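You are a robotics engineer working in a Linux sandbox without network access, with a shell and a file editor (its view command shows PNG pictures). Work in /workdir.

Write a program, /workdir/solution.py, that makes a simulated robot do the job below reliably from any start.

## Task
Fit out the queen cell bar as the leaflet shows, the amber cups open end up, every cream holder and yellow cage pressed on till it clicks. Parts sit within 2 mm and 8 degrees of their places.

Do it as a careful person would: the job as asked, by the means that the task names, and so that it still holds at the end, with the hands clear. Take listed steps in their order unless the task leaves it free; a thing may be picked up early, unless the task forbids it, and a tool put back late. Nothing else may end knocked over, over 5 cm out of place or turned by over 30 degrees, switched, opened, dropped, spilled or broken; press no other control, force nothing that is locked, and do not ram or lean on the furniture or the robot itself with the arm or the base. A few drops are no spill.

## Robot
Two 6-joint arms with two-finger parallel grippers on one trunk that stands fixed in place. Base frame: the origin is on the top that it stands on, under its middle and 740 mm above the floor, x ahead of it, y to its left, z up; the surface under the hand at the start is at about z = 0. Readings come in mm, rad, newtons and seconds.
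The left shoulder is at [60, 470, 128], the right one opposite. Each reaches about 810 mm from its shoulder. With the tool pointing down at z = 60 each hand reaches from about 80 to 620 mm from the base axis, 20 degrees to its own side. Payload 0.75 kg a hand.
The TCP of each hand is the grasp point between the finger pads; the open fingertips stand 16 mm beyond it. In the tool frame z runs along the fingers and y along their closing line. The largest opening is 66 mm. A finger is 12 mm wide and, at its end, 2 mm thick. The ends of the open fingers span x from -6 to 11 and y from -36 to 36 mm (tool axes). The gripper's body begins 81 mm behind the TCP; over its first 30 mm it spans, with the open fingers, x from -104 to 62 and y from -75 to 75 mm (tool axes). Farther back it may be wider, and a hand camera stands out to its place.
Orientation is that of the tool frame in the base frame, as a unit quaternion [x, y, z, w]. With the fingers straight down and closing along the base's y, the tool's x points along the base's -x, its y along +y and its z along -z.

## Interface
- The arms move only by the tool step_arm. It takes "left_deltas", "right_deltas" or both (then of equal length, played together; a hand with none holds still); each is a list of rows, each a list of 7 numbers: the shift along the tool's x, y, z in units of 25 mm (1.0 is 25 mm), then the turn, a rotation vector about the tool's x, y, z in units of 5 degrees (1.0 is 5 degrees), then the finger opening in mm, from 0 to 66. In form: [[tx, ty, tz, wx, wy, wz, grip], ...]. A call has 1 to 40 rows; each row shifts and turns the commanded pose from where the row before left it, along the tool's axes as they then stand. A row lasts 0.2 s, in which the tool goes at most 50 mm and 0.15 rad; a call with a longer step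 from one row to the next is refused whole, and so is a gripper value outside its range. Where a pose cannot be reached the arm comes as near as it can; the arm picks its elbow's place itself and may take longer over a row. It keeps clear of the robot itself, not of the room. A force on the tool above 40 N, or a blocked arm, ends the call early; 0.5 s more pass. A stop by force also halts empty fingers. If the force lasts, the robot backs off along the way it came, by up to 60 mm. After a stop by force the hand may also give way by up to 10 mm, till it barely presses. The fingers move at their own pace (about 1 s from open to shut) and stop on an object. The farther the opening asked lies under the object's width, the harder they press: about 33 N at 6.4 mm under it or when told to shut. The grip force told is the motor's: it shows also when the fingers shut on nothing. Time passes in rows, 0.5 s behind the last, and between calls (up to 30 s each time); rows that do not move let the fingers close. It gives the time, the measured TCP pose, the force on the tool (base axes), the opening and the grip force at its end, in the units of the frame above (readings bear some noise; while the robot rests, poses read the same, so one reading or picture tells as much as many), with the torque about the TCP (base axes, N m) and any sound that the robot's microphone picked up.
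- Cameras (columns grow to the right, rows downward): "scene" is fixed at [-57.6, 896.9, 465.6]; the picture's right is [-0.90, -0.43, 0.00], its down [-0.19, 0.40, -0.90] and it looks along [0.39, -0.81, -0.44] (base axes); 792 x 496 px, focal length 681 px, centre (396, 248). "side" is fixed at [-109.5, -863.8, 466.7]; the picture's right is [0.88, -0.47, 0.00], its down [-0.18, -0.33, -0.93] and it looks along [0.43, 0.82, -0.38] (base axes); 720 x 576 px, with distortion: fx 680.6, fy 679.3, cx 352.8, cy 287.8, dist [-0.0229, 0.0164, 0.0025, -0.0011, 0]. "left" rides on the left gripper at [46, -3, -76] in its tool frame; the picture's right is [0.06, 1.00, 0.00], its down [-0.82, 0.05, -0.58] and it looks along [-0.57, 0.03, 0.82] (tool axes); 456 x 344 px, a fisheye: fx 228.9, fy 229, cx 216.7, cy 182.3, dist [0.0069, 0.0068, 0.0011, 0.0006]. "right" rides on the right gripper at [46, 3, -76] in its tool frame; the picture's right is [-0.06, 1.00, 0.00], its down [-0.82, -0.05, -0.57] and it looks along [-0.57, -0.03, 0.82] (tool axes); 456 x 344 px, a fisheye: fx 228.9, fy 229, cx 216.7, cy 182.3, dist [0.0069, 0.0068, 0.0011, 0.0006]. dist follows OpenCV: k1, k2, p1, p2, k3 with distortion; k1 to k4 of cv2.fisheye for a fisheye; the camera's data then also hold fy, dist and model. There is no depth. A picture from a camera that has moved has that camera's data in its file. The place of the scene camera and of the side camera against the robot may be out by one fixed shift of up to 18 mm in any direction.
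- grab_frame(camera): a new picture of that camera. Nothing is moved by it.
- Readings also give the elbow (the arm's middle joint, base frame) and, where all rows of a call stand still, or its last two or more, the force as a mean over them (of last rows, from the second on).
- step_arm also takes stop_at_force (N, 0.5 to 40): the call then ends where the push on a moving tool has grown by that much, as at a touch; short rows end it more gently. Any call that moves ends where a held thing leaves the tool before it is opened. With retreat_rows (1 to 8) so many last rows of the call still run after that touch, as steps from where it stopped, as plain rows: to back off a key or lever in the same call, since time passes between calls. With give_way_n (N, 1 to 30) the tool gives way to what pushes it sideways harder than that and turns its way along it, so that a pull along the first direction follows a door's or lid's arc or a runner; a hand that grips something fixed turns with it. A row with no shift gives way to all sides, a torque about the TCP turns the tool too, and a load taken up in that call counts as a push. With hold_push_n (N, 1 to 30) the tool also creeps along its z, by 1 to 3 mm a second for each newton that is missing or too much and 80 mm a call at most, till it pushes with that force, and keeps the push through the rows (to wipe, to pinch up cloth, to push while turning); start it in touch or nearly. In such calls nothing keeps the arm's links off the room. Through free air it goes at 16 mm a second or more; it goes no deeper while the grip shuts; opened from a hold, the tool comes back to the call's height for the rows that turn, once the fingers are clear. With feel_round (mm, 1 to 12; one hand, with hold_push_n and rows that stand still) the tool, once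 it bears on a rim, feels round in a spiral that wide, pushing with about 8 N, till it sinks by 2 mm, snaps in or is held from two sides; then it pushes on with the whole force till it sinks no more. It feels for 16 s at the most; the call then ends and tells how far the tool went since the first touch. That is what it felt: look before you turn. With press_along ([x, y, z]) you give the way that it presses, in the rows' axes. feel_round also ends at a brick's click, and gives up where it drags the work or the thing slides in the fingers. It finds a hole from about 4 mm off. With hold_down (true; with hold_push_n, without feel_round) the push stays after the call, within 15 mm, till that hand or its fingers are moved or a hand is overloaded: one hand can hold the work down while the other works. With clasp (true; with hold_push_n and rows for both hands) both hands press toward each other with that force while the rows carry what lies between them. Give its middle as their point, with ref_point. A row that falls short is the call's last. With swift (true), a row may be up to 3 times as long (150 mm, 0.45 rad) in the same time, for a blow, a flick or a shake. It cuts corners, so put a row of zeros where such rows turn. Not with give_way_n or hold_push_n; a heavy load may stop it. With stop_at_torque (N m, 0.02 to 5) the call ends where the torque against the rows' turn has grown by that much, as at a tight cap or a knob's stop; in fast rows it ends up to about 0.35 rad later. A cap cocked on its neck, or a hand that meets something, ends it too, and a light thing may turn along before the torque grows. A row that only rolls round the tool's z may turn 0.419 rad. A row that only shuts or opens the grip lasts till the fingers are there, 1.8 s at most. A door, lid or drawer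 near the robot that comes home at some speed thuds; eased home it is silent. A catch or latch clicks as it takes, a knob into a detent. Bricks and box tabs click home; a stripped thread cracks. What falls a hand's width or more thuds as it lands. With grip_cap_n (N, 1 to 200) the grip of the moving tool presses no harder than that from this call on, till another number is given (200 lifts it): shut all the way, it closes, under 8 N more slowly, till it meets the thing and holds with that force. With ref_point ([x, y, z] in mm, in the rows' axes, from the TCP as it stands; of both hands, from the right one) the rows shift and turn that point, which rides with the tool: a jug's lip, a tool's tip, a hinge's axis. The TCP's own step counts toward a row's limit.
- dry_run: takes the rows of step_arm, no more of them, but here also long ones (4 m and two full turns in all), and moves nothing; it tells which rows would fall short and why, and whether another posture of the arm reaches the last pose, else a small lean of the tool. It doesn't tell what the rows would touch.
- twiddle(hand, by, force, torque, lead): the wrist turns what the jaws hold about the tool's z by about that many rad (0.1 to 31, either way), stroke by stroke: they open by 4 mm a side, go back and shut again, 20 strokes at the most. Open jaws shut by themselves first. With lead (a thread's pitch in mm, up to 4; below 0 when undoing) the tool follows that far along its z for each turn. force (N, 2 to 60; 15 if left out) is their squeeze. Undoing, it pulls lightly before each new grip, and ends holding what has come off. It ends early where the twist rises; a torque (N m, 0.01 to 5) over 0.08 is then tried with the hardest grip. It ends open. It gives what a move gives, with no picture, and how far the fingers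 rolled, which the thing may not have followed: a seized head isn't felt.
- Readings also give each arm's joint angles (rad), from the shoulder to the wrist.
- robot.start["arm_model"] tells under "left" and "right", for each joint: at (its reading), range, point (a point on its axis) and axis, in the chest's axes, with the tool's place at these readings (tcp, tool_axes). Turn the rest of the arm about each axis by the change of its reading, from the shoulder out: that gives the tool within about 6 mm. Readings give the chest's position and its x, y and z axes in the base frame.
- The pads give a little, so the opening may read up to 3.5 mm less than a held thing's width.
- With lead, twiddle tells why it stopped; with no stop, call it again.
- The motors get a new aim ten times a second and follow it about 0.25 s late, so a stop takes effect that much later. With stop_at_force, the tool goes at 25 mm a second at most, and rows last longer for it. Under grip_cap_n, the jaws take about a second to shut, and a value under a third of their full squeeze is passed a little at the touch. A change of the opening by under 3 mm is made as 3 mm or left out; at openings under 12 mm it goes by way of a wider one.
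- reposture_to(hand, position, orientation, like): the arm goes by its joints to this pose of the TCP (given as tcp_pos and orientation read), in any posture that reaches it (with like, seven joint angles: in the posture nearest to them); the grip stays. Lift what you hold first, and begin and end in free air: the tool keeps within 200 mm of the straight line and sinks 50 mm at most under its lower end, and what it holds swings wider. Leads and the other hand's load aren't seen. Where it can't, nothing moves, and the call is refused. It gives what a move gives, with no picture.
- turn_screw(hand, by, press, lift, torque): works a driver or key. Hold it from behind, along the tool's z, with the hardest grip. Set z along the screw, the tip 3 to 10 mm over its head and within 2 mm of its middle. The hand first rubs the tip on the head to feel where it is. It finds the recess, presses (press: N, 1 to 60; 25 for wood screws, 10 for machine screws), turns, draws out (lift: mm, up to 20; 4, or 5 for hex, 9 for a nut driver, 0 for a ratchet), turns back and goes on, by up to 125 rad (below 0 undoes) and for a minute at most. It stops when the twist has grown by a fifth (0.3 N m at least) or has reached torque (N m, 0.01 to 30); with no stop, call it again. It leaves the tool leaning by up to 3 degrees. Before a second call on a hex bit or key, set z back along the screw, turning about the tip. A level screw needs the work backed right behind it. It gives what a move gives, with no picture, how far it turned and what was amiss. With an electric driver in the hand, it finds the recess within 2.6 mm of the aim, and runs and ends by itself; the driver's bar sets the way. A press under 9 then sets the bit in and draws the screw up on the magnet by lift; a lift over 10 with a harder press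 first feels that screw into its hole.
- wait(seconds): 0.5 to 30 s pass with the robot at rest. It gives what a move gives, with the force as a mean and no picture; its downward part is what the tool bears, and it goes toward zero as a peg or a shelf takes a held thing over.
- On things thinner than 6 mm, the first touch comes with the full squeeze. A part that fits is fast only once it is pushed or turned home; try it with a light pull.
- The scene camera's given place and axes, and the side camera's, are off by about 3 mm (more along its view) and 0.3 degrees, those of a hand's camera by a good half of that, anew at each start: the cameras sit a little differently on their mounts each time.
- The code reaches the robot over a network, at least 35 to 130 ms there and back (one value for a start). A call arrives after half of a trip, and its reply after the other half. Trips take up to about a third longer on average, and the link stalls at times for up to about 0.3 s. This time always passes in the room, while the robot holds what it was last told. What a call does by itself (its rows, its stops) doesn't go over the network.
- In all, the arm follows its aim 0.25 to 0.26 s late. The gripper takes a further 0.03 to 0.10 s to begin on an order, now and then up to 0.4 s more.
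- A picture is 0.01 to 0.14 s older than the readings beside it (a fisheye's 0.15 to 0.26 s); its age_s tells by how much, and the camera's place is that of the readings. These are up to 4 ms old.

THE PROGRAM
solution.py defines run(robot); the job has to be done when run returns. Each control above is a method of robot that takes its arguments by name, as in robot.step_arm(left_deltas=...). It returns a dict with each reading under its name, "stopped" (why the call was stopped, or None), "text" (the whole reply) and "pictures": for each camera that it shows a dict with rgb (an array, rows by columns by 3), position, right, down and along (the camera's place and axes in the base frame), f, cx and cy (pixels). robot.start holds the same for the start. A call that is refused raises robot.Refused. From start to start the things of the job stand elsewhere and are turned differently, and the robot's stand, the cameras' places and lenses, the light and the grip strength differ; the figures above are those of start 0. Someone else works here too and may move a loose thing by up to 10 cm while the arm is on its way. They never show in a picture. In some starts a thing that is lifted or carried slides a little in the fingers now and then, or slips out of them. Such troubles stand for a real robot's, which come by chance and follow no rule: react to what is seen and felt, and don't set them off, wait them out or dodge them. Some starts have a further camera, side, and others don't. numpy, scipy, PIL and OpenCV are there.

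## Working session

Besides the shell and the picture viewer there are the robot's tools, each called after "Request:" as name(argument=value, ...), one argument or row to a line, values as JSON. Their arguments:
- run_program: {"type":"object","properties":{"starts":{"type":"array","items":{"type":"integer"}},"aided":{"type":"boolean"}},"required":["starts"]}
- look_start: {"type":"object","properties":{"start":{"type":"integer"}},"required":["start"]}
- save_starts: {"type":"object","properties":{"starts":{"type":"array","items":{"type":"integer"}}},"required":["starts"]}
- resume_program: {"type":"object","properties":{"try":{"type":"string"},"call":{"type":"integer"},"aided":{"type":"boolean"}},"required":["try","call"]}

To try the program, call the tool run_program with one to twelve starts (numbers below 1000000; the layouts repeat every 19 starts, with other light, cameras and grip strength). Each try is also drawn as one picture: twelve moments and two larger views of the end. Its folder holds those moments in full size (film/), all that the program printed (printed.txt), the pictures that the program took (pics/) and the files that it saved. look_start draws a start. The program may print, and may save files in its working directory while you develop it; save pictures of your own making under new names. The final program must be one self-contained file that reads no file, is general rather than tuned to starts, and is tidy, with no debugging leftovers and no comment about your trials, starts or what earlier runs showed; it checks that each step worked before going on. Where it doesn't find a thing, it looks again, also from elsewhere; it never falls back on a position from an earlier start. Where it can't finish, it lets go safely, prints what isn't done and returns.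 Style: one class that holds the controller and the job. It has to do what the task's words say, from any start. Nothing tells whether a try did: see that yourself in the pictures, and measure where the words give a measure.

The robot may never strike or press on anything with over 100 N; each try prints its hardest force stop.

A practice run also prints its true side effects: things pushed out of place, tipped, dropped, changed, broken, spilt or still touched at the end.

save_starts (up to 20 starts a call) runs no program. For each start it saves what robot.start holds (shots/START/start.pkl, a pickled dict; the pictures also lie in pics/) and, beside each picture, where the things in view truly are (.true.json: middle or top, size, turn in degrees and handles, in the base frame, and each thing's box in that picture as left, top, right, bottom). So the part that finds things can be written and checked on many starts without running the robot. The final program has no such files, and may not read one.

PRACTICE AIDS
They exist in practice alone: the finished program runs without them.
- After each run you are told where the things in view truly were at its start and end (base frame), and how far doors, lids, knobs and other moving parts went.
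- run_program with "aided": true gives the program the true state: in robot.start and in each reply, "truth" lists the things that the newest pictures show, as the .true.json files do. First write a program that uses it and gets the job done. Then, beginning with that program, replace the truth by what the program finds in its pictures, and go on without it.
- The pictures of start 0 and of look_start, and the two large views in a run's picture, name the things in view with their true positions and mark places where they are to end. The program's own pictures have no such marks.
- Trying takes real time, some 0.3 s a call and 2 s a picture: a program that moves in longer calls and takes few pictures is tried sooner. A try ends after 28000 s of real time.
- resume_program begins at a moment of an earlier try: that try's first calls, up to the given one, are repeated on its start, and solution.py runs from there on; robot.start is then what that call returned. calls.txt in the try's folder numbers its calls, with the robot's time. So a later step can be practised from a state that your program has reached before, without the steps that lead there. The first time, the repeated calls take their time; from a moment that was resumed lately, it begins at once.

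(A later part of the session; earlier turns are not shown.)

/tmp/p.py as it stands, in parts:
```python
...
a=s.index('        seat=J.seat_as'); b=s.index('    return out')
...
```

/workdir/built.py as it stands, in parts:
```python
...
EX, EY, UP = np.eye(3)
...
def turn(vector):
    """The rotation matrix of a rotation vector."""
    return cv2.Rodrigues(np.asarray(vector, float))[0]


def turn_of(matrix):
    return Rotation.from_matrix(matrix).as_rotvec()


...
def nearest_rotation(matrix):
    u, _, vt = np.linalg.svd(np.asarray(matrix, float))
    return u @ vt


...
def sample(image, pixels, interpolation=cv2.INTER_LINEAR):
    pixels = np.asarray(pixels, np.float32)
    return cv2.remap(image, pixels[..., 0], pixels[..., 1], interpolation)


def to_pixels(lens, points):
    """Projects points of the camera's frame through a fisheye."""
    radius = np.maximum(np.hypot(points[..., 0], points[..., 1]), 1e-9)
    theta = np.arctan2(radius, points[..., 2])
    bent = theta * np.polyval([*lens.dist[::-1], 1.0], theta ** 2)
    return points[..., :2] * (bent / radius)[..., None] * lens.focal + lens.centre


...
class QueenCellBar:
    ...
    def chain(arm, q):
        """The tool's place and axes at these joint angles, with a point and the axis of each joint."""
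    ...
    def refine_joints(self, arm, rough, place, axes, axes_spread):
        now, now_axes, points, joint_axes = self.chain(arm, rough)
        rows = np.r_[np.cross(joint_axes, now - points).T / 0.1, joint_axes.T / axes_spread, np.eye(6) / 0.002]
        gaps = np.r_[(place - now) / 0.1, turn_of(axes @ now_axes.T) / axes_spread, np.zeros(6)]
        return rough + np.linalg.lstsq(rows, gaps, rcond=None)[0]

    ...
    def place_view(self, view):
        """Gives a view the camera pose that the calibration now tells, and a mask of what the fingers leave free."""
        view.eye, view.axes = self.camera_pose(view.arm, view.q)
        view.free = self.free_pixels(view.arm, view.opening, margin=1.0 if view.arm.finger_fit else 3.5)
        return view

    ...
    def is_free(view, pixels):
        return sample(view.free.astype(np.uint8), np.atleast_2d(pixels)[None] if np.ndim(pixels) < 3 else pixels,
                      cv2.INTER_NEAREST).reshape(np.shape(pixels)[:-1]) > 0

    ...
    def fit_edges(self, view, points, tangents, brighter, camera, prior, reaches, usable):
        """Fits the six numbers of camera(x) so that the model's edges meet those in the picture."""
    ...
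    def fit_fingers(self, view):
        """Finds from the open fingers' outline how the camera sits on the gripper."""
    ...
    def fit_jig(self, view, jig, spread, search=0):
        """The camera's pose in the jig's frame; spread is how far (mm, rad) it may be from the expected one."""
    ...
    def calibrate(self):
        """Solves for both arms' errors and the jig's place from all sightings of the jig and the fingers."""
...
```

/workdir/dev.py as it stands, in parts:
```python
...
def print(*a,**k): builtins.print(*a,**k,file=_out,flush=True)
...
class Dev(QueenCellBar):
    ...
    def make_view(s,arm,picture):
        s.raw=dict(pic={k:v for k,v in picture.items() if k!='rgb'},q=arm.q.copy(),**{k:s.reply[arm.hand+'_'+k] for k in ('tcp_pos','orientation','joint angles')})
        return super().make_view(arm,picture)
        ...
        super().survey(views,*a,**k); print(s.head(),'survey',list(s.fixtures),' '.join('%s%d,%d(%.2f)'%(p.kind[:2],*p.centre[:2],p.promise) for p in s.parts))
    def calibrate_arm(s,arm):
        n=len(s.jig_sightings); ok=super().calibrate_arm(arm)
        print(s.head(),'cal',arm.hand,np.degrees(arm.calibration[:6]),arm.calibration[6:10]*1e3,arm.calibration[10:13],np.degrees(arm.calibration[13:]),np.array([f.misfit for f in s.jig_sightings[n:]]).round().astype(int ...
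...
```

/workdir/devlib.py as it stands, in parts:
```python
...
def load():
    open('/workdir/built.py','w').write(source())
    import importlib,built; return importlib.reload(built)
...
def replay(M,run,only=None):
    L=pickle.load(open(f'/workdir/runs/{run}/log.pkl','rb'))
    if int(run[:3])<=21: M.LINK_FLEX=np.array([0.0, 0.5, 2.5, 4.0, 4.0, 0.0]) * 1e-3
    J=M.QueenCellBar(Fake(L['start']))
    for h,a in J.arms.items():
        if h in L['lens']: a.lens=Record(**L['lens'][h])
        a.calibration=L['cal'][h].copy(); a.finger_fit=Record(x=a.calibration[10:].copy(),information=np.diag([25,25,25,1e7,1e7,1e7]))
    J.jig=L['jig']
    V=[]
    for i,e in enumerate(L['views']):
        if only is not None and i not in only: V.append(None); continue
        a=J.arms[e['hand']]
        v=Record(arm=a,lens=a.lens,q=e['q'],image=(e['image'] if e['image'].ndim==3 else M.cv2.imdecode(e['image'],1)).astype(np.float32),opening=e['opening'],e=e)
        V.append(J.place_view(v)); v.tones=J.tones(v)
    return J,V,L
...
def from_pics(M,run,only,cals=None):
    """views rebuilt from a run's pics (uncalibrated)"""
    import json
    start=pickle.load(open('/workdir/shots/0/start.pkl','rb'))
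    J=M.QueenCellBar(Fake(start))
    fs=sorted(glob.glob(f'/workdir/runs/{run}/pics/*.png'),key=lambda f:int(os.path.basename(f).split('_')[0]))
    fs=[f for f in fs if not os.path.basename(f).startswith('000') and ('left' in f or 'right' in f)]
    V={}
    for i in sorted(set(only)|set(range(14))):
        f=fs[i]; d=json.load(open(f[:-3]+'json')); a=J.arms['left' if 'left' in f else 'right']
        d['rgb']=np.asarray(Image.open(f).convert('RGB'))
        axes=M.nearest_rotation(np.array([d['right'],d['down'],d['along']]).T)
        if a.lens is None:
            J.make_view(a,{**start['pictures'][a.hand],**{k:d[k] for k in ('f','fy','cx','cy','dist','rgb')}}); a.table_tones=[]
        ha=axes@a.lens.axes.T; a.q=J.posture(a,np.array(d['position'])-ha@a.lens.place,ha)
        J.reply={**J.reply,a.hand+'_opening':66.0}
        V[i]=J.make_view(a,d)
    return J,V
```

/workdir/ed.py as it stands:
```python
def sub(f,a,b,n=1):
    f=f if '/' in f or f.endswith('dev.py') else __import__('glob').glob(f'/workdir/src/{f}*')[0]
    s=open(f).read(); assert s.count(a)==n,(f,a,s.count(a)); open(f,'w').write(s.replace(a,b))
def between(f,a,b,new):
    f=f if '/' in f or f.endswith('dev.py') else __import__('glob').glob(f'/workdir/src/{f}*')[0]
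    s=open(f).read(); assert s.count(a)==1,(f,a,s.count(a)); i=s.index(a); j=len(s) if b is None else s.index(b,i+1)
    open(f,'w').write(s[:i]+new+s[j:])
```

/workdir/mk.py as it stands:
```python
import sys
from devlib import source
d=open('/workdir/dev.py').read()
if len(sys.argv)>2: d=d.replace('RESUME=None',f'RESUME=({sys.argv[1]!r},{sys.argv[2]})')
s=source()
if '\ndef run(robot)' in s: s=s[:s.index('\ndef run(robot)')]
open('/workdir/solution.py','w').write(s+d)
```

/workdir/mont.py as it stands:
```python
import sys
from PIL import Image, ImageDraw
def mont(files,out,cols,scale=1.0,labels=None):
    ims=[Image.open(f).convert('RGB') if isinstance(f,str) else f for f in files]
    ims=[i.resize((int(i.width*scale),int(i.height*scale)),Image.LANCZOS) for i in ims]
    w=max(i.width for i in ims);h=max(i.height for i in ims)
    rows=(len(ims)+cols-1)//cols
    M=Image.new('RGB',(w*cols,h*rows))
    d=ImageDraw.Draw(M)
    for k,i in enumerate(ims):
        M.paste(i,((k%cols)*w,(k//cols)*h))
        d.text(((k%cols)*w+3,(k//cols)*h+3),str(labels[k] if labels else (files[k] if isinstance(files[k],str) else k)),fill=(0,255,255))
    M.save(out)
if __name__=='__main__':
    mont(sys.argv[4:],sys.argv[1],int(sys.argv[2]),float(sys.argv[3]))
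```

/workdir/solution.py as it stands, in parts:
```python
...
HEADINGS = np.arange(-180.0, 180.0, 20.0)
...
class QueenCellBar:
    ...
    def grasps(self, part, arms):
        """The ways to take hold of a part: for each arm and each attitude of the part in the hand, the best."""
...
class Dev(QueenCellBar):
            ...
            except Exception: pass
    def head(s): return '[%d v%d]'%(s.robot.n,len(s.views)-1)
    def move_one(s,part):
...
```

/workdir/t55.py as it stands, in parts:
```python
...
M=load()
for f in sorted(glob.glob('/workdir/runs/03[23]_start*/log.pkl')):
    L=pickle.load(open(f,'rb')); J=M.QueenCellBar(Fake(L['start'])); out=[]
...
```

Request:
run_program(
  starts=[51,53,62,48],
  aided=true,
)

```text
start 51: the program ran to its end; ended at 332 s after 154 calls; force stops 0; side effects: none; picture: runs/034_start51/film.png
truly, at the start (base frame, mm): amber cell cup middle [281.0, 286.0, 12.0], turned -20.0 degrees; amber cell cup middle [296.0, 207.0, 12.0], turned -99.0 degrees; amber cell cup middle [456.0, 97.0, 7.0], turned -25.0 degrees; amber cell cup middle [383.0, 48.0, 7.0], turned -96.0 degrees; cream cup holder middle [157.0, 350.0, 8.0], turned 99.0 degrees; yellow roller cage middle [277.0, -465.0, 12.0], turned -50.0 degrees; cream cup holder middle [355.0, 197.0, 13.0], turned -99.0 degrees; yellow roller cage middle [413.0, -68.0, 12.0], turned 102.0 degrees; cream cup holder middle [454.0, 24.0, 8.0], turned 40.0 degrees; yellow roller cage middle [437.0, -335.0, 12.0], turned 176.0 degrees; cream cup holder middle [369.0, -179.0, 8.0], turned -152.0 degrees; yellow roller cage middle [371.0, -243.0, 12.0], turned -32.0 degrees; green parts board middle [322.0, 177.0, 3.0], turned -99.0 degrees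; leaflet middle [631.0, -145.0, 133.0], turned -87.0 degrees; peg board middle [360.0, -400.0, 11.0], turned -90.0 degrees
truly, at the end (base frame, mm): amber cell cup middle [281.0, 286.0, 12.0], turned -20.0 degrees; amber cell cup middle [296.0, 207.0, 12.0], turned -99.0 degrees; amber cell cup middle [456.0, 97.0, 7.0], turned -25.0 degrees; amber cell cup middle [383.0, 48.0, 7.0], turned -96.0 degrees; cream cup holder middle [157.0, 350.0, 8.0], turned 99.0 degrees; yellow roller cage middle [277.0, -465.0, 12.0], turned -50.0 degrees; cream cup holder middle [355.0, 197.0, 13.0], turned -99.0 degrees; yellow roller cage middle [413.0, -68.0, 12.0], turned 102.0 degrees; cream cup holder middle [454.0, 24.0, 8.0], turned 40.0 degrees; yellow roller cage middle [437.0, -335.0, 12.0], turned 176.0 degrees; cream cup holder middle [369.0, -179.0, 8.0], turned -152.0 degrees; yellow roller cage middle [371.0, -243.0, 12.0], turned -32.0 degrees; green parts board middle [322.0, 177.0, 3.0], turned -99.0 degrees; peg board middle [360.0, -400.0, 11.0], turned -90.0 degrees

start 53: the program ran to its end; ended at 360 s after 167 calls; force stops 0; side effects: none; picture: runs/034_start53/film.png
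truly, at the start (base frame, mm): amber cell cup middle [197.0, 193.0, 7.0], turned 179.0 degrees; amber cell cup middle [250.0, 209.0, 6.0], turned -98.0 degrees; amber cell cup middle [294.0, 183.0, 12.0], turned -95.0 degrees; amber cell cup middle [441.0, 41.0, 7.0], turned 147.0 degrees; cream cup holder middle [227.0, 330.0, 8.0], turned -68.0 degrees; yellow roller cage middle [316.0, -89.0, 12.0], turned -112.0 degrees; cream cup holder middle [134.0, 198.0, 8.0], turned -137.0 degrees; yellow roller cage middle [246.0, -439.0, 12.0], turned 106.0 degrees; cream cup holder middle [354.0, 178.0, 13.0], turned -95.0 degrees; yellow roller cage middle [393.0, -226.0, 12.0], turned 139.0 degrees; cream cup holder middle [382.0, 11.0, 8.0], turned -77.0 degrees; yellow roller cage middle [280.0, -329.0, 12.0], turned -131.0 degrees; green parts board middle [326.0, 205.0, 3.0], turned -95.0 degrees; leaflet middle [582.0, -10.0, 133.0], turned -89.0 degrees; peg board middle [359.0, -401.0, 11.0], turned -84.0 degrees
truly, at the end (base frame, mm): amber cell cup middle [197.0, 193.0, 7.0], turned 179.0 degrees; amber cell cup middle [250.0, 209.0, 6.0], turned -98.0 degrees; amber cell cup middle [294.0, 183.0, 12.0], turned -95.0 degrees; amber cell cup middle [441.0, 41.0, 7.0], turned 147.0 degrees; cream cup holder middle [227.0, 330.0, 8.0], turned -68.0 degrees; yellow roller cage middle [316.0, -89.0, 12.0], turned -112.0 degrees; cream cup holder middle [134.0, 198.0, 8.0], turned -137.0 degrees; yellow roller cage middle [246.0, -439.0, 12.0], turned 106.0 degrees; cream cup holder middle [354.0, 178.0, 13.0], turned -95.0 degrees; yellow roller cage middle [393.0, -226.0, 12.0], turned 139.0 degrees; cream cup holder middle [382.0, 11.0, 8.0], turned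 -77.0 degrees; yellow roller cage middle [280.0, -329.0, 12.0], turned -131.0 degrees; green parts board middle [326.0, 205.0, 3.0], turned -95.0 degrees; peg board middle [359.0, -401.0, 11.0], turned -84.0 degrees

start 62: the program ran to its end; ended at 394 s after 173 calls; force stops 0; side effects: none; picture: runs/034_start62/film.png
truly, at the start (base frame, mm): amber cell cup middle [313.0, 287.0, 12.0], turned -93.0 degrees; amber cell cup middle [310.0, 238.0, 12.0], turned -93.0 degrees; amber cell cup middle [307.0, 188.0, 12.0], turned -93.0 degrees; amber cell cup middle [331.0, 94.0, 8.0], turned 81.0 degrees; cream cup holder middle [97.0, 209.0, 8.0], turned 116.0 degrees; yellow roller cage middle [388.0, -223.0, 12.0], turned 85.0 degrees; cream cup holder middle [205.0, 140.0, 8.0], turned 48.0 degrees; yellow roller cage middle [338.0, -109.0, 12.0], turned 109.0 degrees; cream cup holder middle [367.0, 184.0, 13.0], turned -93.0 degrees; yellow roller cage middle [374.0, -536.0, 12.0], turned -87.0 degrees; cream cup holder middle [366.0, -26.0, 8.0], turned 83.0 degrees; yellow roller cage middle [375.0, -317.0, 12.0], turned 108.0 degrees; green parts board middle [339.0, 211.0, 3.0], turned -93.0 degrees; leaflet middle [559.0, -32.0, 133.0], turned -99.0 degrees; peg board middle [310.0, -400.0, 11.0], turned -90.0 degrees
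truly, at the end (base frame, mm): amber cell cup middle [313.0, 287.0, 12.0], turned -93.0 degrees; amber cell cup middle [310.0, 238.0, 12.0], turned -93.0 degrees; amber cell cup middle [307.0, 188.0, 12.0], turned -93.0 degrees; amber cell cup middle [331.0, 94.0, 8.0], turned 81.0 degrees; cream cup holder middle [97.0, 209.0, 8.0], turned 116.0 degrees; yellow roller cage middle [388.0, -223.0, 12.0], turned 85.0 degrees; cream cup holder middle [205.0, 140.0, 8.0], turned 48.0 degrees; yellow roller cage middle [338.0, -109.0, 12.0], turned 109.0 degrees; cream cup holder middle [367.0, 184.0, 13.0], turned -93.0 degrees; yellow roller cage middle [374.0, -536.0, 12.0], turned -87.0 degrees; cream cup holder middle [366.0, -26.0, 8.0], turned 83.0 degrees; yellow roller cage middle [375.0, -317.0, 12.0], turned 108.0 degrees; green parts board middle [339.0, 211.0, 3.0], turned -93.0 degrees; peg board middle [310.0, -400.0, 11.0], turned -90.0 degrees

start 48: the program ran to its end; ended at 341 s after 169 calls; force stops 0; side effects: none; picture: runs/034_start48/film.png
truly, at the start (base frame, mm): amber cell cup middle [270.0, 405.0, 12.0], turned -83.0 degrees; amber cell cup middle [275.0, 355.0, 12.0], turned -83.0 degrees; amber cell cup middle [281.0, 305.0, 12.0], turned -83.0 degrees; amber cell cup middle [287.0, 256.0, 12.0], turned -83.0 degrees; cream cup holder middle [241.0, 439.0, 11.0], turned -165.0 degrees; yellow roller cage middle [167.0, -158.0, 12.0], turned 163.0 degrees; cream cup holder middle [153.0, 284.0, 8.0], turned 114.0 degrees; yellow roller cage middle [353.0, -334.0, 12.0], turned 160.0 degrees; cream cup holder middle [341.0, 312.0, 13.0], turned -83.0 degrees; yellow roller cage middle [319.0, -420.0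, 12.0], turned 55.0 degrees; cream cup holder middle [59.0, 83.0, 8.0], turned -132.0 degrees; yellow roller cage middle [323.0, -239.0, 12.0], turned 116.0 degrees; green parts board middle [308.0, 333.0, 3.0], turned -83.0 degrees; leaflet middle [539.0, 64.0, 133.0], turned -77.0 degrees; peg board middle [243.0, -314.0, 11.0], turned -89.0 degrees
truly, at the end (base frame, mm): amber cell cup middle [270.0, 405.0, 12.0], turned -83.0 degrees; amber cell cup middle [275.0, 355.0, 12.0], turned -83.0 degrees; amber cell cup middle [281.0, 305.0, 12.0], turned -83.0 degrees; amber cell cup middle [287.0, 256.0, 12.0], turned -83.0 degrees; cream cup holder middle [241.0, 439.0, 11.0], turned -165.0 degrees; yellow roller cage middle [167.0, -158.0, 12.0], turned 163.0 degrees; cream cup holder middle [153.0, 284.0, 8.0], turned 114.0 degrees; yellow roller cage middle [353.0, -334.0, 12.0], turned 160.0 degrees; cream cup holder middle [341.0, 312.0, 13.0], turned -83.0 degrees; yellow roller cage middle [319.0, -420.0, 12.0], turned 55.0 degrees; cream cup holder middle [59.0, 83.0, 8.0], turned -132.0 degrees; yellow roller cage middle [323.0, -239.0, 12.0], turned 116.0 degrees; green parts board middle [308.0, 333.0, 3.0], turned -83.0 degrees; peg board middle [243.0, -314.0, 11.0], turned -89.0 degrees
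```

```bash
cd /workdir && cat > t56.py <<'E'
from devlib import *
from scipy.spatial.transform import Rotation as R
M=load()
for run in sys.argv[1:]:
  J,V,L=replay(M,run,only=[])
  for h in ('left','right'):
    print(run,h); a=J.arms[h]
    for e in L['views']:
        if e['hand']!=h: continue
        r=e['raw']; p=r['pic']; A=M.nearest_rotation(np.array([p['right'],p['down'],p['along']]).T)
        T=R.from_quat(r['orientation']).as_matrix(); t=np.array(r['tcp_pos']); qj=np.array(r['joint angles'])[M.MOVING_JOINTS]
        tj,Tj=J.chain(a,qj)[:2]; tq,Tq=J.chain(a,r['q'])[:2]
        H=A@a.lens.axes.T
        print(' ',e['tag'][:6],'q',qj,'| cam in tool(camaxes)',H.T@(p['position']-t),'rot',np.degrees(M.turn_of(H.T@T)),'| joints-tcp',tj-t,np.degrees(M.turn_of(H.T@Tj)))
E
python3 t56.py 034_start53 | cut -c1-210
```

```text
034_start53 left
  get_re q [ 0.88  0.12  1.35 -0.    1.7   0.87] | cam in tool(camaxes) [ 47.27  -3.37 -77.02] rot [-0.07 -0.01  0.01] | joints-tcp [0.15 0.28 0.2 ] [ 0.04  0.   -0.06]
  overvi q [ 0.23 -0.42  1.75  0.02  1.9   0.23] | cam in tool(camaxes) [ 47.53  -3.16 -76.45] rot [ 0.03  0.02 -0.04] | joints-tcp [ 0.06  0.15 -0.26] [0.01 0.07 0.01]
  overvi q [ 0.07 -0.2   1.55 -0.01  1.65  0.06] | cam in tool(camaxes) [ 47.3   -3.37 -77.24] rot [ 0.   -0.02 -0.01] | joints-tcp [0.31 0.11 0.37] [ 0.06 -0.02 -0.05]
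  overvi q [ 0.74  0.17  1.11 -0.1   1.75  0.72] | cam in tool(camaxes) [ 47.26  -3.45 -76.97] rot [ 0.09  0.   -0.1 ] | joints-tcp [-0.    0.21  0.24] [ 0.02 -0.01 -0.01]
  overvi q [0.99 0.25 0.99 0.08 1.94 1.02] | cam in tool(camaxes) [ 47.32  -3.48 -76.82] rot [-0.   -0.05 -0.04] | joints-tcp [0.07 0.17 0.39] [ 0.07  0.01 -0.07]
  overvi q [ 1.2  -0.24  1.58  0.05  1.81  1.21] | cam in tool(camaxes) [ 47.73  -3.14 -76.87] rot [ 0.02 -0.05 -0.1 ] | joints-tcp [-0.09  0.16  0.11] [-0.02  0.08  0.04]
  calibr q [ 1.28  0.1   1.71 -0.12  0.9   0.28] | cam in tool(camaxes) [ 45.95  -4.02 -76.76] rot [0.02 0.15 0.02] | joints-tcp [-0.39  0.07 -0.43] [0.06 0.18 0.05]
  calibr q [ 1.22  0.65  0.73 -0.01  1.74  0.17] | cam in tool(camaxes) [ 46.59  -3.9  -76.87] rot [ 0.05  0.01 -0.16] | joints-tcp [ 0.01  0.09 -0.27] [-0.07  0.12 -0.01]
  calibr q [ 1.26  0.63  0.89  0.06  1.19 -0.15] | cam in tool(camaxes) [ 45.85  -4.06 -76.76] rot [ 0.01  0.04 -0.06] | joints-tcp [ 0.4   0.21 -0.51] [-0.01  0.16 -0.03]
  calibr q [ 1.25  0.23  1.76 -0.08  0.69 -2.85] | cam in tool(camaxes) [ 46.48  -1.67 -76.71] rot [ 0.15  0.07 -0.05] | joints-tcp [0.86 0.2  0.56] [ 0.12  0.2  -0.08]
  calibr q [ 1.56  0.56  1.36 -0.75  1.28  1.83] | cam in tool(camaxes) [ 46.71  -3.4  -77.34] rot [ 0.12  0.08 -0.14] | joints-tcp [-0.24 -0.39  0.71] [ 0.22  0.04 -0.09]
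  calibr q [ 0.83  0.59  1.31  0.85  1.32 -1.84] | cam in tool(camaxes) [ 45.01  -2.64 -75.94] rot [ 0.2   0.2  -0.09] | joints-tcp [0.6  0.07 0.16] [ 0.02  0.23 -0.03]
  calibr q [1.18 0.79 0.8  0.3  1.14 2.53] | cam in tool(camaxes) [ 47.53  -1.89 -76.48] rot [ 0.02  0.06 -0.03] | joints-tcp [ 0.11 -0.08  0.39] [ 0.08  0.12 -0.01]
  calibr q [ 1.33  0.74  0.91 -0.09  1.03 -2.79] | cam in tool(camaxes) [ 46.58  -1.45 -76.7 ] rot [ 0.14  0.14 -0.07] | joints-tcp [ 0.59  0.2  -0.37] [0.16 0.09 0.02]
  calibr q [ 0.85  0.85  0.83  0.79  1.7  -1.93] | cam in tool(camaxes) [ 45.01  -2.7  -75.72] rot [ 0.03  0.12 -0.1 ] | joints-tcp [-0.15  0.06 -0.36] [ 0.15  0.23 -0.06]
  calibr q [1.14 0.24 1.75 0.21 0.71 2.81] | cam in tool(camaxes) [ 46.82  -1.54 -76.41] rot [ 0.    0.03 -0.04] | joints-tcp [-0.37  0.04 -0.26] [0.07 0.05 0.08]
  calibr q [ 0.73  0.56  1.24  0.84  1.45 -1.84] | cam in tool(camaxes) [ 44.85  -2.91 -75.81] rot [ 0.    0.14 -0.06] | joints-tcp [ 0.09 -0.1   0.37] [0.05 0.2  0.07]
  calibr q [ 0.94  0.23  1.91  1.07  0.61 -1.54] | cam in tool(camaxes) [ 45.25  -3.63 -76.22] rot [ 0.08  0.06 -0.03] | joints-tcp [0.59 0.45 0.57] [ 0.03  0.1  -0.06]
  calibr q [ 1.11  0.62  1.26  0.76  0.67 -1.04] | cam in tool(camaxes) [ 45.38  -3.69 -76.06] rot [0.03 0.06 0.01] | joints-tcp [ 0.14  0.15 -0.04] [0.03 0.13 0.03]
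  overvi q [ 0.21 -0.43  1.75  0.07  1.86  0.24] | cam in tool(camaxes) [ 47.51  -3.28 -77.  ] rot [ 0.09  0.02 -0.01] | joints-tcp [ 0.26  0.32 -0.08] [-0.04  0.07 -0.04]
  overvi q [ 0.05 -0.21  1.56  0.04  1.62  0.07] | cam in tool(camaxes) [ 47.26  -3.32 -76.84] rot [-0.02  0.01 -0.01] | joints-tcp [ 0.11 -0.1  -0.34] [0.08 0.15 0.02]
  overvi q [ 0.73  0.16  1.11 -0.04  1.72  0.72] | cam in tool(camaxes) [ 47.24  -3.53 -77.19] rot [ 0.09 -0.01 -0.06] | joints-tcp [ 0.22 -0.31  0.1 ] [ 0.06  0.03 -0.  ]
  overvi q [0.98 0.24 0.99 0.13 1.91 1.02] | cam in tool(camaxes) [ 47.49  -3.53 -76.58] rot [-0.01 -0.   -0.06] | joints-tcp [0.09 0.04 0.35] [ 0.08  0.01 -0.02]
  overvi q [ 1.19 -0.25  1.58  0.11  1.79  1.21] | cam in tool(camaxes) [ 47.64  -3.46 -76.64] rot [ 0.   -0.05 -0.08] | joints-tcp [ 0.04 -0.12 -0.21] [-0.01  0.05 -0.04]
034_start53 right
  get_re q [1.07 0.38 0.92 0.   1.86 1.06] | cam in tool(camaxes) [ 45.92   3.11 -76.81] rot [-0.07 -0.1   0.02] | joints-tcp [ 0.14  0.37 -0.09] [-0.05  0.02 -0.02]
  overvi q [ 0.23 -0.42  1.74  0.02  1.9   0.23] | cam in tool(camaxes) [ 46.3    3.26 -76.43] rot [-0.03 -0.06 -0.06] | joints-tcp [-0.06 -0.21  0.31] [-0.03 -0.11 -0.05]
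  overvi q [ 0.07 -0.2   1.55 -0.01  1.65  0.07] | cam in tool(camaxes) [ 46.12   2.84 -76.24] rot [-0.03 -0.07  0.04] | joints-tcp [-0.18  0.26  0.14] [-0.09 -0.05 -0.12]
  overvi q [ 0.75  0.17  1.1  -0.1   1.76  0.72] | cam in tool(camaxes) [ 46.03   3.06 -76.55] rot [-0.04 -0.05  0.03] | joints-tcp [-0.16  0.27  0.47] [-0.09 -0.07 -0.13]
  overvi q [0.99 0.25 0.98 0.08 1.94 1.02] | cam in tool(camaxes) [ 46.12   2.92 -76.45] rot [-0.07 -0.08 -0.01] | joints-tcp [-0.09 -0.18  0.17] [-0.06 -0.02 -0.08]
  overvi q [ 1.2  -0.24  1.58  0.06  1.81  1.22] | cam in tool(camaxes) [ 46.09   3.08 -76.62] rot [-0.11 -0.13  0.03] | joints-tcp [-0.35  0.13 -0.05] [-0.1  -0.01 -0.15]
  calibr q [ 1.02 -0.01  1.74 -0.01  1.41  1.36] | cam in tool(camaxes) [ 46.04   2.92 -76.46] rot [-0.07 -0.02 -0.01] | joints-tcp [0.09 0.11 0.39] [-0.14 -0.07 -0.12]
  calibr q [1.17 0.46 1.07 0.   1.6  1.18] | cam in tool(camaxes) [ 46.32   3.19 -76.3 ] rot [-0.03 -0.11 -0.07] | joints-tcp [-0.01  0.27  0.24] [-0.11 -0.07 -0.01]
  calibr q [ 1.    0.01  1.71  0.    1.43 -0.05] | cam in tool(camaxes) [ 45.89   2.71 -76.51] rot [ 0.   -0.16 -0.1 ] | joints-tcp [-0.51  0.08 -0.26] [-0.02  0.09 -0.16]
  calibr q [ 1.19  0.42  1.36  0.01  1.33 -2.66] | cam in tool(camaxes) [ 46.87   2.35 -76.59] rot [ 0.04 -0.01 -0.02] | joints-tcp [0.14 0.16 0.49] [-0.01  0.14  0.02]
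  calibr q [ 1.18 -0.28  2.38 -0.3   0.67 -2.47] | cam in tool(camaxes) [ 47.02   2.72 -76.1 ] rot [-0.17  0.11 -0.07] | joints-tcp [0.01 0.48 0.43] [-0.04  0.17 -0.16]
  calibr q [ 0.44  0.06  2.17  0.86  1.15 -2.12] | cam in tool(camaxes) [ 45.9    2.22 -76.29] rot [ 0.1   0.07 -0.09] | joints-tcp [0.25 0.16 0.14] [ 0.07  0.03 -0.1 ]
  calibr q [ 0.79 -0.27  2.38  0.4   0.69  2.28] | cam in tool(camaxes) [ 47.02   2.82 -76.6 ] rot [-0.05  0.1  -0.05] | joints-tcp [ 0.15 -0.13  0.44] [-0.08  0.08 -0.11]
  calibr q [ 1.43  0.09  2.13 -1.08  0.53  1.59] | cam in tool(camaxes) [ 45.96   2.89 -75.8 ] rot [ 0.09 -0.04 -0.05] | joints-tcp [-0.31  0.3   0.27] [-0.02 -0.05 -0.04]
  calibr q [ 0.49  0.24  1.92  0.73  1.39 -2.25] | cam in tool(camaxes) [ 45.93   2.16 -75.9 ] rot [ 0.08 -0.01 -0.1 ] | joints-tcp [-0.41  0.65  0.22] [ 0.03  0.04 -0.21]
  calibr q [ 0.46 -0.12  2.39  1.03  0.91 -1.97] | cam in tool(camaxes) [ 45.79   2.43 -76.21] rot [ 0.03 -0.1  -0.06] | joints-tcp [-0.16  0.2   0.32] [-0.    0.03 -0.18]
  calibr q [ 1.03  0.84  0.71  0.3   1.91 -2.41] | cam in tool(camaxes) [ 46.29   2.43 -76.48] rot [ 0.    0.06 -0.03] | joints-tcp [ 0.39  0.01 -0.15] [ 0.05  0.08 -0.08]
  calibr q [ 0.97 -0.26  2.32  0.07  0.62 -0.14] | cam in tool(camaxes) [ 45.98   2.85 -76.23] rot [-0.01 -0.04 -0.05] | joints-tcp [ 0.07 -0.13  0.11] [ 0.03 -0.   -0.01]
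  calibr q [ 1.57  0.41  1.63 -0.83  1.21  1.92] | cam in tool(camaxes) [ 45.87   2.88 -75.92] rot [ 0.03 -0.08 -0.09] | joints-tcp [ 0.01 -0.24 -0.43] [-0.   -0.04 -0.14]
  overvi q [ 0.22 -0.42  1.74  0.03  1.88  0.22] | cam in tool(camaxes) [ 46.41   3.12 -76.54] rot [-0.1  -0.08  0.05] | joints-tcp [-0.01  0.11 -0.14] [-0.1   0.02 -0.04]
  overvi q [ 0.07 -0.19  1.55 -0.01  1.63  0.06] | cam in tool(camaxes) [ 46.52   2.7  -76.19] rot [-0.11 -0.15 -0.07] | joints-tcp [-0.2   0.03 -0.63] [-0.02  0.11 -0.14]
  overvi q [ 0.74  0.18  1.1  -0.09  1.73  0.71] | cam in tool(camaxes) [ 45.98   3.   -76.16] rot [ 0.01 -0.1   0.03] | joints-tcp [ 0.29 -0.4   0.09] [-0.06 -0.08 -0.02]
  overvi q [0.99 0.25 0.99 0.08 1.92 1.01] | cam in tool(camaxes) [ 46.27   2.66 -76.5 ] rot [-0.05 -0.09 -0.01] | joints-tcp [-0.23  0.02  0.1 ] [-0.07 -0.02 -0.11]
  overvi q [ 1.19 -0.24  1.59  0.06  1.78  1.21] | cam in tool(camaxes) [ 46.29   3.2  -76.58] rot [-0.03 -0.07  0.01] | joints-tcp [-0.41  0.46 -0.51] [-0.03  0.06 -0.12]
```

```bash
cd /workdir && cat > t57.py <<'E'
from devlib import *
from scipy.spatial.transform import Rotation as R
M=load()
for run in sys.argv[1:]:
  J,V,L=replay(M,run,only=[])
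  for h in ('left','right'):
    a=J.arms[h]; rows=[];ys=[];Q=[];W=[]
    for e in L['views']:
        if e['hand']!=h: continue
        r=e['raw']; p=r['pic']; A=M.nearest_rotation(np.array([p['right'],p['down'],p['along']]).T)
        H=A@a.lens.axes.T; t=np.array(r['tcp_pos']); rows.append(np.c_[H,np.eye(3)]); ys.append(p['position']-t); Q.append(r['q']); W.append(t)
    A=np.concatenate(rows); y=np.concatenate(ys); x=np.linalg.lstsq(A,y,rcond=None)[0]; res=(y-A@x).reshape(-1,3)
    print(run,h,'m',x[:3],'w',x[3:],'rms',res.std(0),'cal',np.degrees(a.calibration[:6]))
    if run.endswith('53') and h=='left':
        m=np.array([46.4,-2.8,-76.5])
        for r_,y_,q,t in zip(rows,ys,Q,W): print('    ',q,t.round(),y_-r_[:,:3]@m)
E
python3 t57.py 034_start53 034_start51 034_start62 034_start48 | cut -c1-210
```

```text
034_start53 left m [ 46.37  -2.76 -76.12] w [-1.05 -0.58  0.77] rms [0.12 0.12 0.14] cal [ 0.73  0.76 -0.25 -2.96  1.74  0.2 ]
     [ 0.88  0.12  1.35 -0.    1.7   0.87] [309. 172. 250.] [-0.87 -0.58  0.52]
     [ 0.23 -0.42  1.75  0.02  1.9   0.23] [260. 420. 301.] [-1.14 -0.36  0.04]
     [ 0.07 -0.2   1.55 -0.01  1.65  0.06] [380. 451. 301.] [-1.   -0.57  0.61]
     [ 0.75  0.17  1.11 -0.1   1.75  0.72] [381. 200. 301.] [-0.92 -0.65  0.35]
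     [1.   0.25 0.99 0.08 1.94 1.02] [270. 119. 302.] [-0.89 -0.67  0.4 ]
     [ 1.2  -0.24  1.58  0.05  1.81  1.21] [151. 208. 302.] [-1.31 -0.34  0.44]
     [ 1.28  0.1   1.71 -0.12  0.9   0.28] [214.  31. 168.] [-0.91 -0.86  0.43]
     [ 1.21  0.65  0.73 -0.01  1.74  0.17] [246. -24. 185.] [-1.05 -0.39  0.37]
     [ 1.26  0.63  0.89  0.06  1.19 -0.15] [ 236. -113.  171.] [-1.17 -0.6   0.47]
     [ 1.25  0.23  1.76 -0.08  0.69 -2.84] [225.   8. 106.] [-0.96 -0.56  0.29]
     [ 1.56  0.56  1.36 -0.75  1.28  1.83] [197. -25.  96.] [-0.78 -0.59  0.45]
     [ 0.83  0.59  1.31  0.85  1.32 -1.84] [292.  -1. 109.] [-0.91 -1.02  0.65]
     [1.18 0.79 0.8  0.3  1.14 2.53] [ 255. -136.  113.] [-1.04 -0.86  0.55]
     [ 1.34  0.74  0.91 -0.09  1.03 -2.79] [ 223. -143.  109.] [-1.1  -0.75  0.35]
     [ 0.85  0.85  0.83  0.79  1.69 -1.93] [300. -16. 111.] [-1.38 -0.63  0.5 ]
     [1.14 0.24 1.75 0.21 0.71 2.82] [241.  12. 109.] [-1.12 -0.68  0.18]
     [ 0.73  0.57  1.24  0.84  1.45 -1.84] [330.  31. 144.] [-1.23 -0.96  0.68]
     [ 0.94  0.23  1.91  1.07  0.61 -1.54] [268.  18. 109.] [-0.93 -0.88  0.66]
     [ 1.11  0.62  1.26  0.76  0.67 -1.04] [ 265. -132.  115.] [-0.99 -0.89  0.49]
     [ 0.21 -0.43  1.75  0.07  1.86  0.24] [264. 412. 301.] [-1.07 -0.46  0.59]
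     [ 0.05 -0.21  1.56  0.04  1.62  0.07] [381. 445. 303.] [-0.9  -0.51  0.21]
     [ 0.73  0.16  1.12 -0.04  1.72  0.72] [380. 194. 306.] [-0.93 -0.69  0.62]
     [0.98 0.24 1.   0.13 1.91 1.02] [268. 114. 306.] [-1.08 -0.71  0.23]
     [ 1.19 -0.25  1.58  0.11  1.79  1.21] [144. 202. 306.] [-1.23 -0.65  0.29]
034_start53 right m [ 46.41   2.67 -75.88] w [0.21 0.33 0.57] rms [0.15 0.17 0.17] cal [ 0.28 -0.17 -0.04 -0.25  1.26  0.47]
034_start51 left m [ 46.62  -2.65 -75.89] w [ 1.05 -0.04  0.79] rms [0.16 0.11 0.14] cal [-0.78 -0.6   0.43  0.72  0.33 -2.78]
034_start51 right m [ 46.57   2.8  -76.  ] w [-0.36 -0.13  0.46] rms [0.14 0.15 0.16] cal [-0.94 -0.14  0.14  3.19 -1.49  0.28]
034_start62 left m [ 46.49  -2.85 -76.04] w [0.89 0.78 0.71] rms [0.17 0.16 0.21] cal [ 0.48  0.09 -0.62 -1.42  1.27  2.16]
034_start62 right m [ 46.4    2.66 -76.15] w [-0.3  -0.27  0.38] rms [0.14 0.17 0.14] cal [-0.95 -0.4  -0.13  2.61  0.64 -0.84]
034_start48 left m [ 46.5   -2.8  -75.94] w [-0.69 -0.9   0.83] rms [0.13 0.16 0.16] cal [ 1.12  0.62 -0.45 -2.51 -0.76 -1.5 ]
034_start48 right m [ 46.45   2.84 -76.05] w [0.17 0.3  0.39] rms [0.11 0.14 0.19] cal [-0.46  0.08 -0.39  0.65  0.5  -3.45]
```

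```bash
cd /workdir && cat > t58.py <<'E'
from devlib import *
M=load()
for run in sys.argv[1:]:
    J,V,L=replay(M,run)
    for a,v in zip(J.arms.values(),V): a.finger_fit=J.fit_fingers(v)
    fits=[]
    for v in V:
        if v.e['tag']=='calibrate_arm':
            f=J.fit_jig(v,J.jig,(4,0.02),8)
            if f: f.settled=False; f.v=v; fits.append(f)
    J.jig_sightings=fits
    for mode in (0,1):
        if mode:
            for f in fits:
                r=f.v.e['raw']; p=r['pic']; a=f.arm; H=M.nearest_rotation(np.array([p['right'],p['down'],p['along']]).T)@a.lens.axes.T
                f.q=J.refine_joints(a,r['q'],J.chain(a,r['q'])[0],H,0.0003)
        for _ in range(3): J.calibrate()
        print(run,mode,'jig',J.jig*[1,1,57.3],*['| %s misfit %.1f cam %s'%(h,np.mean([f.misfit for f in fits if f.arm is a]),a.calibration[10:13]+a.lens.place) for h,a in J.arms.items()])
E
python3 t58.py 034_start53 034_start51 034_start62 034_start48 | cut -c1-210
```

```text
034_start53 0 jig [244.75 -98.31   0.09] | left misfit 9.3 cam [ 46.39  -1.17 -78.19] | right misfit 5.6 cam [ 47.64   2.18 -77.57]
034_start53 1 jig [244.21 -98.27   0.06] | left misfit 7.1 cam [ 46.25  -1.06 -77.45] | right misfit 6.1 cam [ 47.58   2.06 -77.44]
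034_start51 0 jig [302.85 -97.76   0.23] | left misfit 4.3 cam [ 45.59  -2.01 -77.23] | right misfit 7.8 cam [ 47.46   3.16 -77.38]
034_start51 1 jig [302.36 -97.34   0.34] | left misfit 5.8 cam [ 45.61  -2.01 -77.74] | right misfit 6.5 cam [ 47.39   3.19 -76.95]
034_start62 0 jig [248.4  -99.07  -0.09] | left misfit 5.2 cam [ 48.69  -1.96 -78.86] | right misfit 9.1 cam [ 45.89   2.62 -77.56]
034_start62 1 jig [248.23 -98.71  -0.01] | left misfit 6.7 cam [ 48.78  -2.15 -79.27] | right misfit 8.4 cam [ 45.86   2.67 -77.45]
034_start48 0 jig [200.86   0.06  -0.34] | left misfit 6.1 cam [ 45.77  -2.33 -77.15] | right misfit 4.7 cam [ 46.84   4.09 -76.64]
034_start48 1 jig [200.42   0.44  -0.35] | left misfit 3.8 cam [ 45.67  -2.11 -76.63] | right misfit 5.1 cam [ 46.78   4.08 -76.67]
```

```bash
cd /workdir && cat > t59.py <<'E'
from devlib import *
M=load()
tot=ok=wrong=0; t0=time.time()
for f in sorted(glob.glob('/workdir/runs/03[23]_start*')):
    run=f.split('/')[-1]
    L=pickle.load(open(f+'/log.pkl','rb'))
    idx=[i for i,e in enumerate(L['views']) if e['tag']=='calibrate_arm']
    first=[]
    for h in ('right','left'):
        ii=[i for i in idx if L['views'][i]['hand']==h]
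        first+=ii[:6]
    J,V,L=replay(M,run,only=set(first)|{0,1,2,3,7,8}); out=''
    final={h:a.calibration.copy() for h,a in J.arms.items()}
    for i in first:
        v=V[i]; h=v.arm.hand; i0=[k for k in first if V[k].arm is v.arm][0]
        v.arm.calibration=final[h]; J.place_view(v); ref=J.fit_jig(v,L['jig'],(4,0.02),5)
        v.arm.calibration=V[i0].e['cal'].copy(); J.place_view(v)
        fit=J.fit_jig(v,V[i0].e['jig'],(15,0.1),26)
        if ref is None: out+='-' if fit is None else '?'; continue
        tot+=1
        if fit is None: out+='.'
        elif np.linalg.norm(fit.eye-ref.eye)<5: out+='o'; ok+=1
        else: out+='X'; wrong+=1
    print(run[-2:],out,end=' | ')
print('\n',tot,ok,wrong,time.time()-t0)
E
python3 t59.py
python3 - <<'E'
from ed import sub, between
sub('30_','''        hand_axes = axes @ arm.lens.axes.T
        q = self.refine_joints(arm, arm.q, place - hand_axes @ arm.lens.place, hand_axes, 0.0003)
''','''        q = self.refine_joints(arm, arm.q, tcp, axes @ arm.lens.axes.T, 0.0003)
''')
sub('30_','''        if arm.lens is None:
            tcp, hand_axes = self.chain(arm, arm.q)[:2]
''','''        tcp, hand_axes = self.chain(arm, arm.q)[:2]
        if arm.lens is None:
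''')
sub('30_','''    def make_view(self, arm, picture):
        place = np.array(picture["position"], float)
''','''    def make_view(self, arm, picture):
        """A picture with its pose: the place from the readings that moves also go by, the turn from the camera."""
''')
sub('30_','place=hand_axes.T @ (place - tcp), axes','place=hand_axes.T @ (picture["position"] - tcp), axes')
between('30_','''        if search:
            shifts = np.array''','''        fit = self.fit_edges(view, points''','''        axes = self.align(view, points - eye, brighter, axes, search)
''')
sub('30_','''    def fit_jig(self, view, jig, spread, search=0):''','''    def align(self, view, points, brighter, axes, search):
        """The camera's axes, turned by up to so many pixels, at which edge points best part bright from dark."""
        shifts, found = np.array(list(itertools.product(range(-search, search + 1), repeat=2))), []
        for roll in np.arange(-(search // 9), search // 9 + 1) * 0.045:
            rolled = axes @ turn(UP * roll)
            bright, dark = (to_pixels(view.lens, (points + side * brighter) @ rolled) + shifts[:, None]
                            for side in (3, -3))
            contrast = sample(view.image[..., 1], bright) - sample(view.image[..., 1], dark)
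            scores = (contrast * self.is_free(view, bright) * self.is_free(view, dark)).sum(1)
            du, dv = shifts[scores.argmax()]
            found.append((scores.max(), rolled @ turn(np.array([dv, -du, 0]) / view.lens.focal[0])))
        return max(found, key=lambda match: match[0])[1]

    def fit_jig(self, view, jig, spread, search):''')
sub('30_','''(5, 4, 3, 2, 1.5) if search else (4, 2.5, 1.5),
''','''(5, 4, 3, 2, 1.5),
''')
E
grep -n "fit_jig" src/*.py; python3 t59.py
```

```text
39 oooo.ooooo.o | 40 ooX.--.o.ooo | 41 ooooooooo-.o | 42 ooo.o-o.oo-o | 43 ooooo-ooo.oo | 44 ooooooXooooo | 45 oooo..X.oooo | 46 ooo..-oooooo | 47 .oo.o-ooooo- | 48 oooooooooooo | 49 XXooXoooooo. | 50 ooXo.XoooXo. | 51 ooo.oooooooo | 52 ooo.?.oo.oo- | 53 ooooooXoooo- | 54 oooooooo..-. | 55 XXX-.-ooo-o- | 56 ooooooooooo- | 57 Xooo........ | 58 oooo-ooooooo | 59 ooo.-....... | 60 ooooooooo-.o | 61 ooooo-oXoo-o | 62 ooooX-ooo-o. | 
 263 202 16 48.08414125442505
src/30_view.py:202:    def fit_jig(self, view, jig, spread, search):
src/60_survey.py:93:        fit = self.fit_jig(view, self.jig, spread, search)
src/80_handle.py:147:        fit = self.fit_jig(clear, self.jig, (2.0, 0.01), 5)
39 oooooooooo.o | 40 ooXo--oo.ooo | 41 ooooooooo-oo | 42 ooooo-oooo-o | 43 ooooo-oooooo | 44 ooooooXooooo | 45 oooooooooooo | 46 ooo..-oooooo | 47 .oo.o-ooooo- | 48 ooooooooooXo | 49 XXooXooooooo | 50 ooXo.XoooXo. | 51 oooooooooooo | 52 ooo.-.ooooo- | 53 ooooooooooo- | 54 oooooooooo-o | 55 XXo-.-ooo-o- | 56 ooooooooooo- | 57 XoooX.ooo.oo | 58 oooo-ooooooo | 59 oooo-.oo...o | 60 ooooooooo-oo | 61 ooooo-oooo-o | 62 ooooX-ooo-o. | 
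 263 231 14 90.08952021598816
```

```bash
cd /workdir && python3 - <<'E'
from ed import sub, between
sub('70_','''            if skew > (0.45 if abs(part.axis[2]) > 0.7 else 0.1):
''','''            if skew > 0.45:
''')
sub('70_','''+ 0.03 * abs(pitch) + 10 * skew + arm.parked
''','''+ 0.03 * abs(pitch) + arm.parked
                    grasp.cost += skew * (10 if abs(part.axis[2]) > 0.7 else 60)
''')
E
python3 final.py | tail -1; python3 t52.py 14; sed -n 13,34p src/70_choose.py
```

```text
1826 lines, longest 120
622 0 [] [1.31 1.65 2.43 4.6 ] 575.176043510437

    def grasps(self, part, arms):
        """The ways to take hold of a part: for each arm and each attitude of the part in the hand, the best."""
        shape, boxes, best = SHAPES[part.kind], self.obstacles(part), {}
        top = part.centre[2] + reach_down(part.kind, part.axis)
        for arm, heading, pitch in itertools.product(arms, bearing(part.axis) + HEADINGS, PITCHES):
            axes = tool_axes(heading, pitch)
            skew = abs(axes[:, 1] @ part.axis)
            if skew > 0.45:
                continue
            for (rank, place), room in itertools.product(enumerate(self.holds(part, axes, pitch)), (16, 9)):
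                rise = top - (place + axes @ FINGERTIP)[2] + 22
                grasp = self.stance(arm, place, axes, boxes, shape.width + room, rise)
                if grasp:
                    grasp.opening, grasp.held = shape.width + room, self.as_held(part, place, axes)
                    grasp.cost += 0.7 * rank + 0.3 * (16 - room) + 0.03 * abs(pitch) + arm.parked
                    grasp.cost += skew * (10 if abs(part.axis[2]) > 0.7 else 60)
                    key = arm.hand, round(lean_of(grasp.held) / 8)
                    best[key] = min(best.get(key, grasp), grasp, key=lambda each: each.cost)
                    break
        return list(best.values())
```

```bash
cd /workdir && python3 mk.py && python3 - <<'E'
s=open('solution.py').read()
s=s.replace('''    def head(s):''','''    def grasps(s,part,arms):
        global HEADINGS
        s.forced=getattr(s,'forced',set())
        if abs(part.axis[2])<0.7 and part.kind not in s.forced:
            old=HEADINGS; HEADINGS=np.array([-160.,-20,20,160]); g=super().grasps(part,arms); HEADINGS=old
            print('FORCED SKEW',part.kind,len(g))
            if g: return g
        return super().grasps(part,arms)
    def pick(s,part,grasp):
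        if abs(part.axis[2])<0.7: s.forced.add(part.kind)
        super().pick(part,grasp)
    def head(s):''')
open('solution.py','w').write(s)
E
```

```text
(no output)
```

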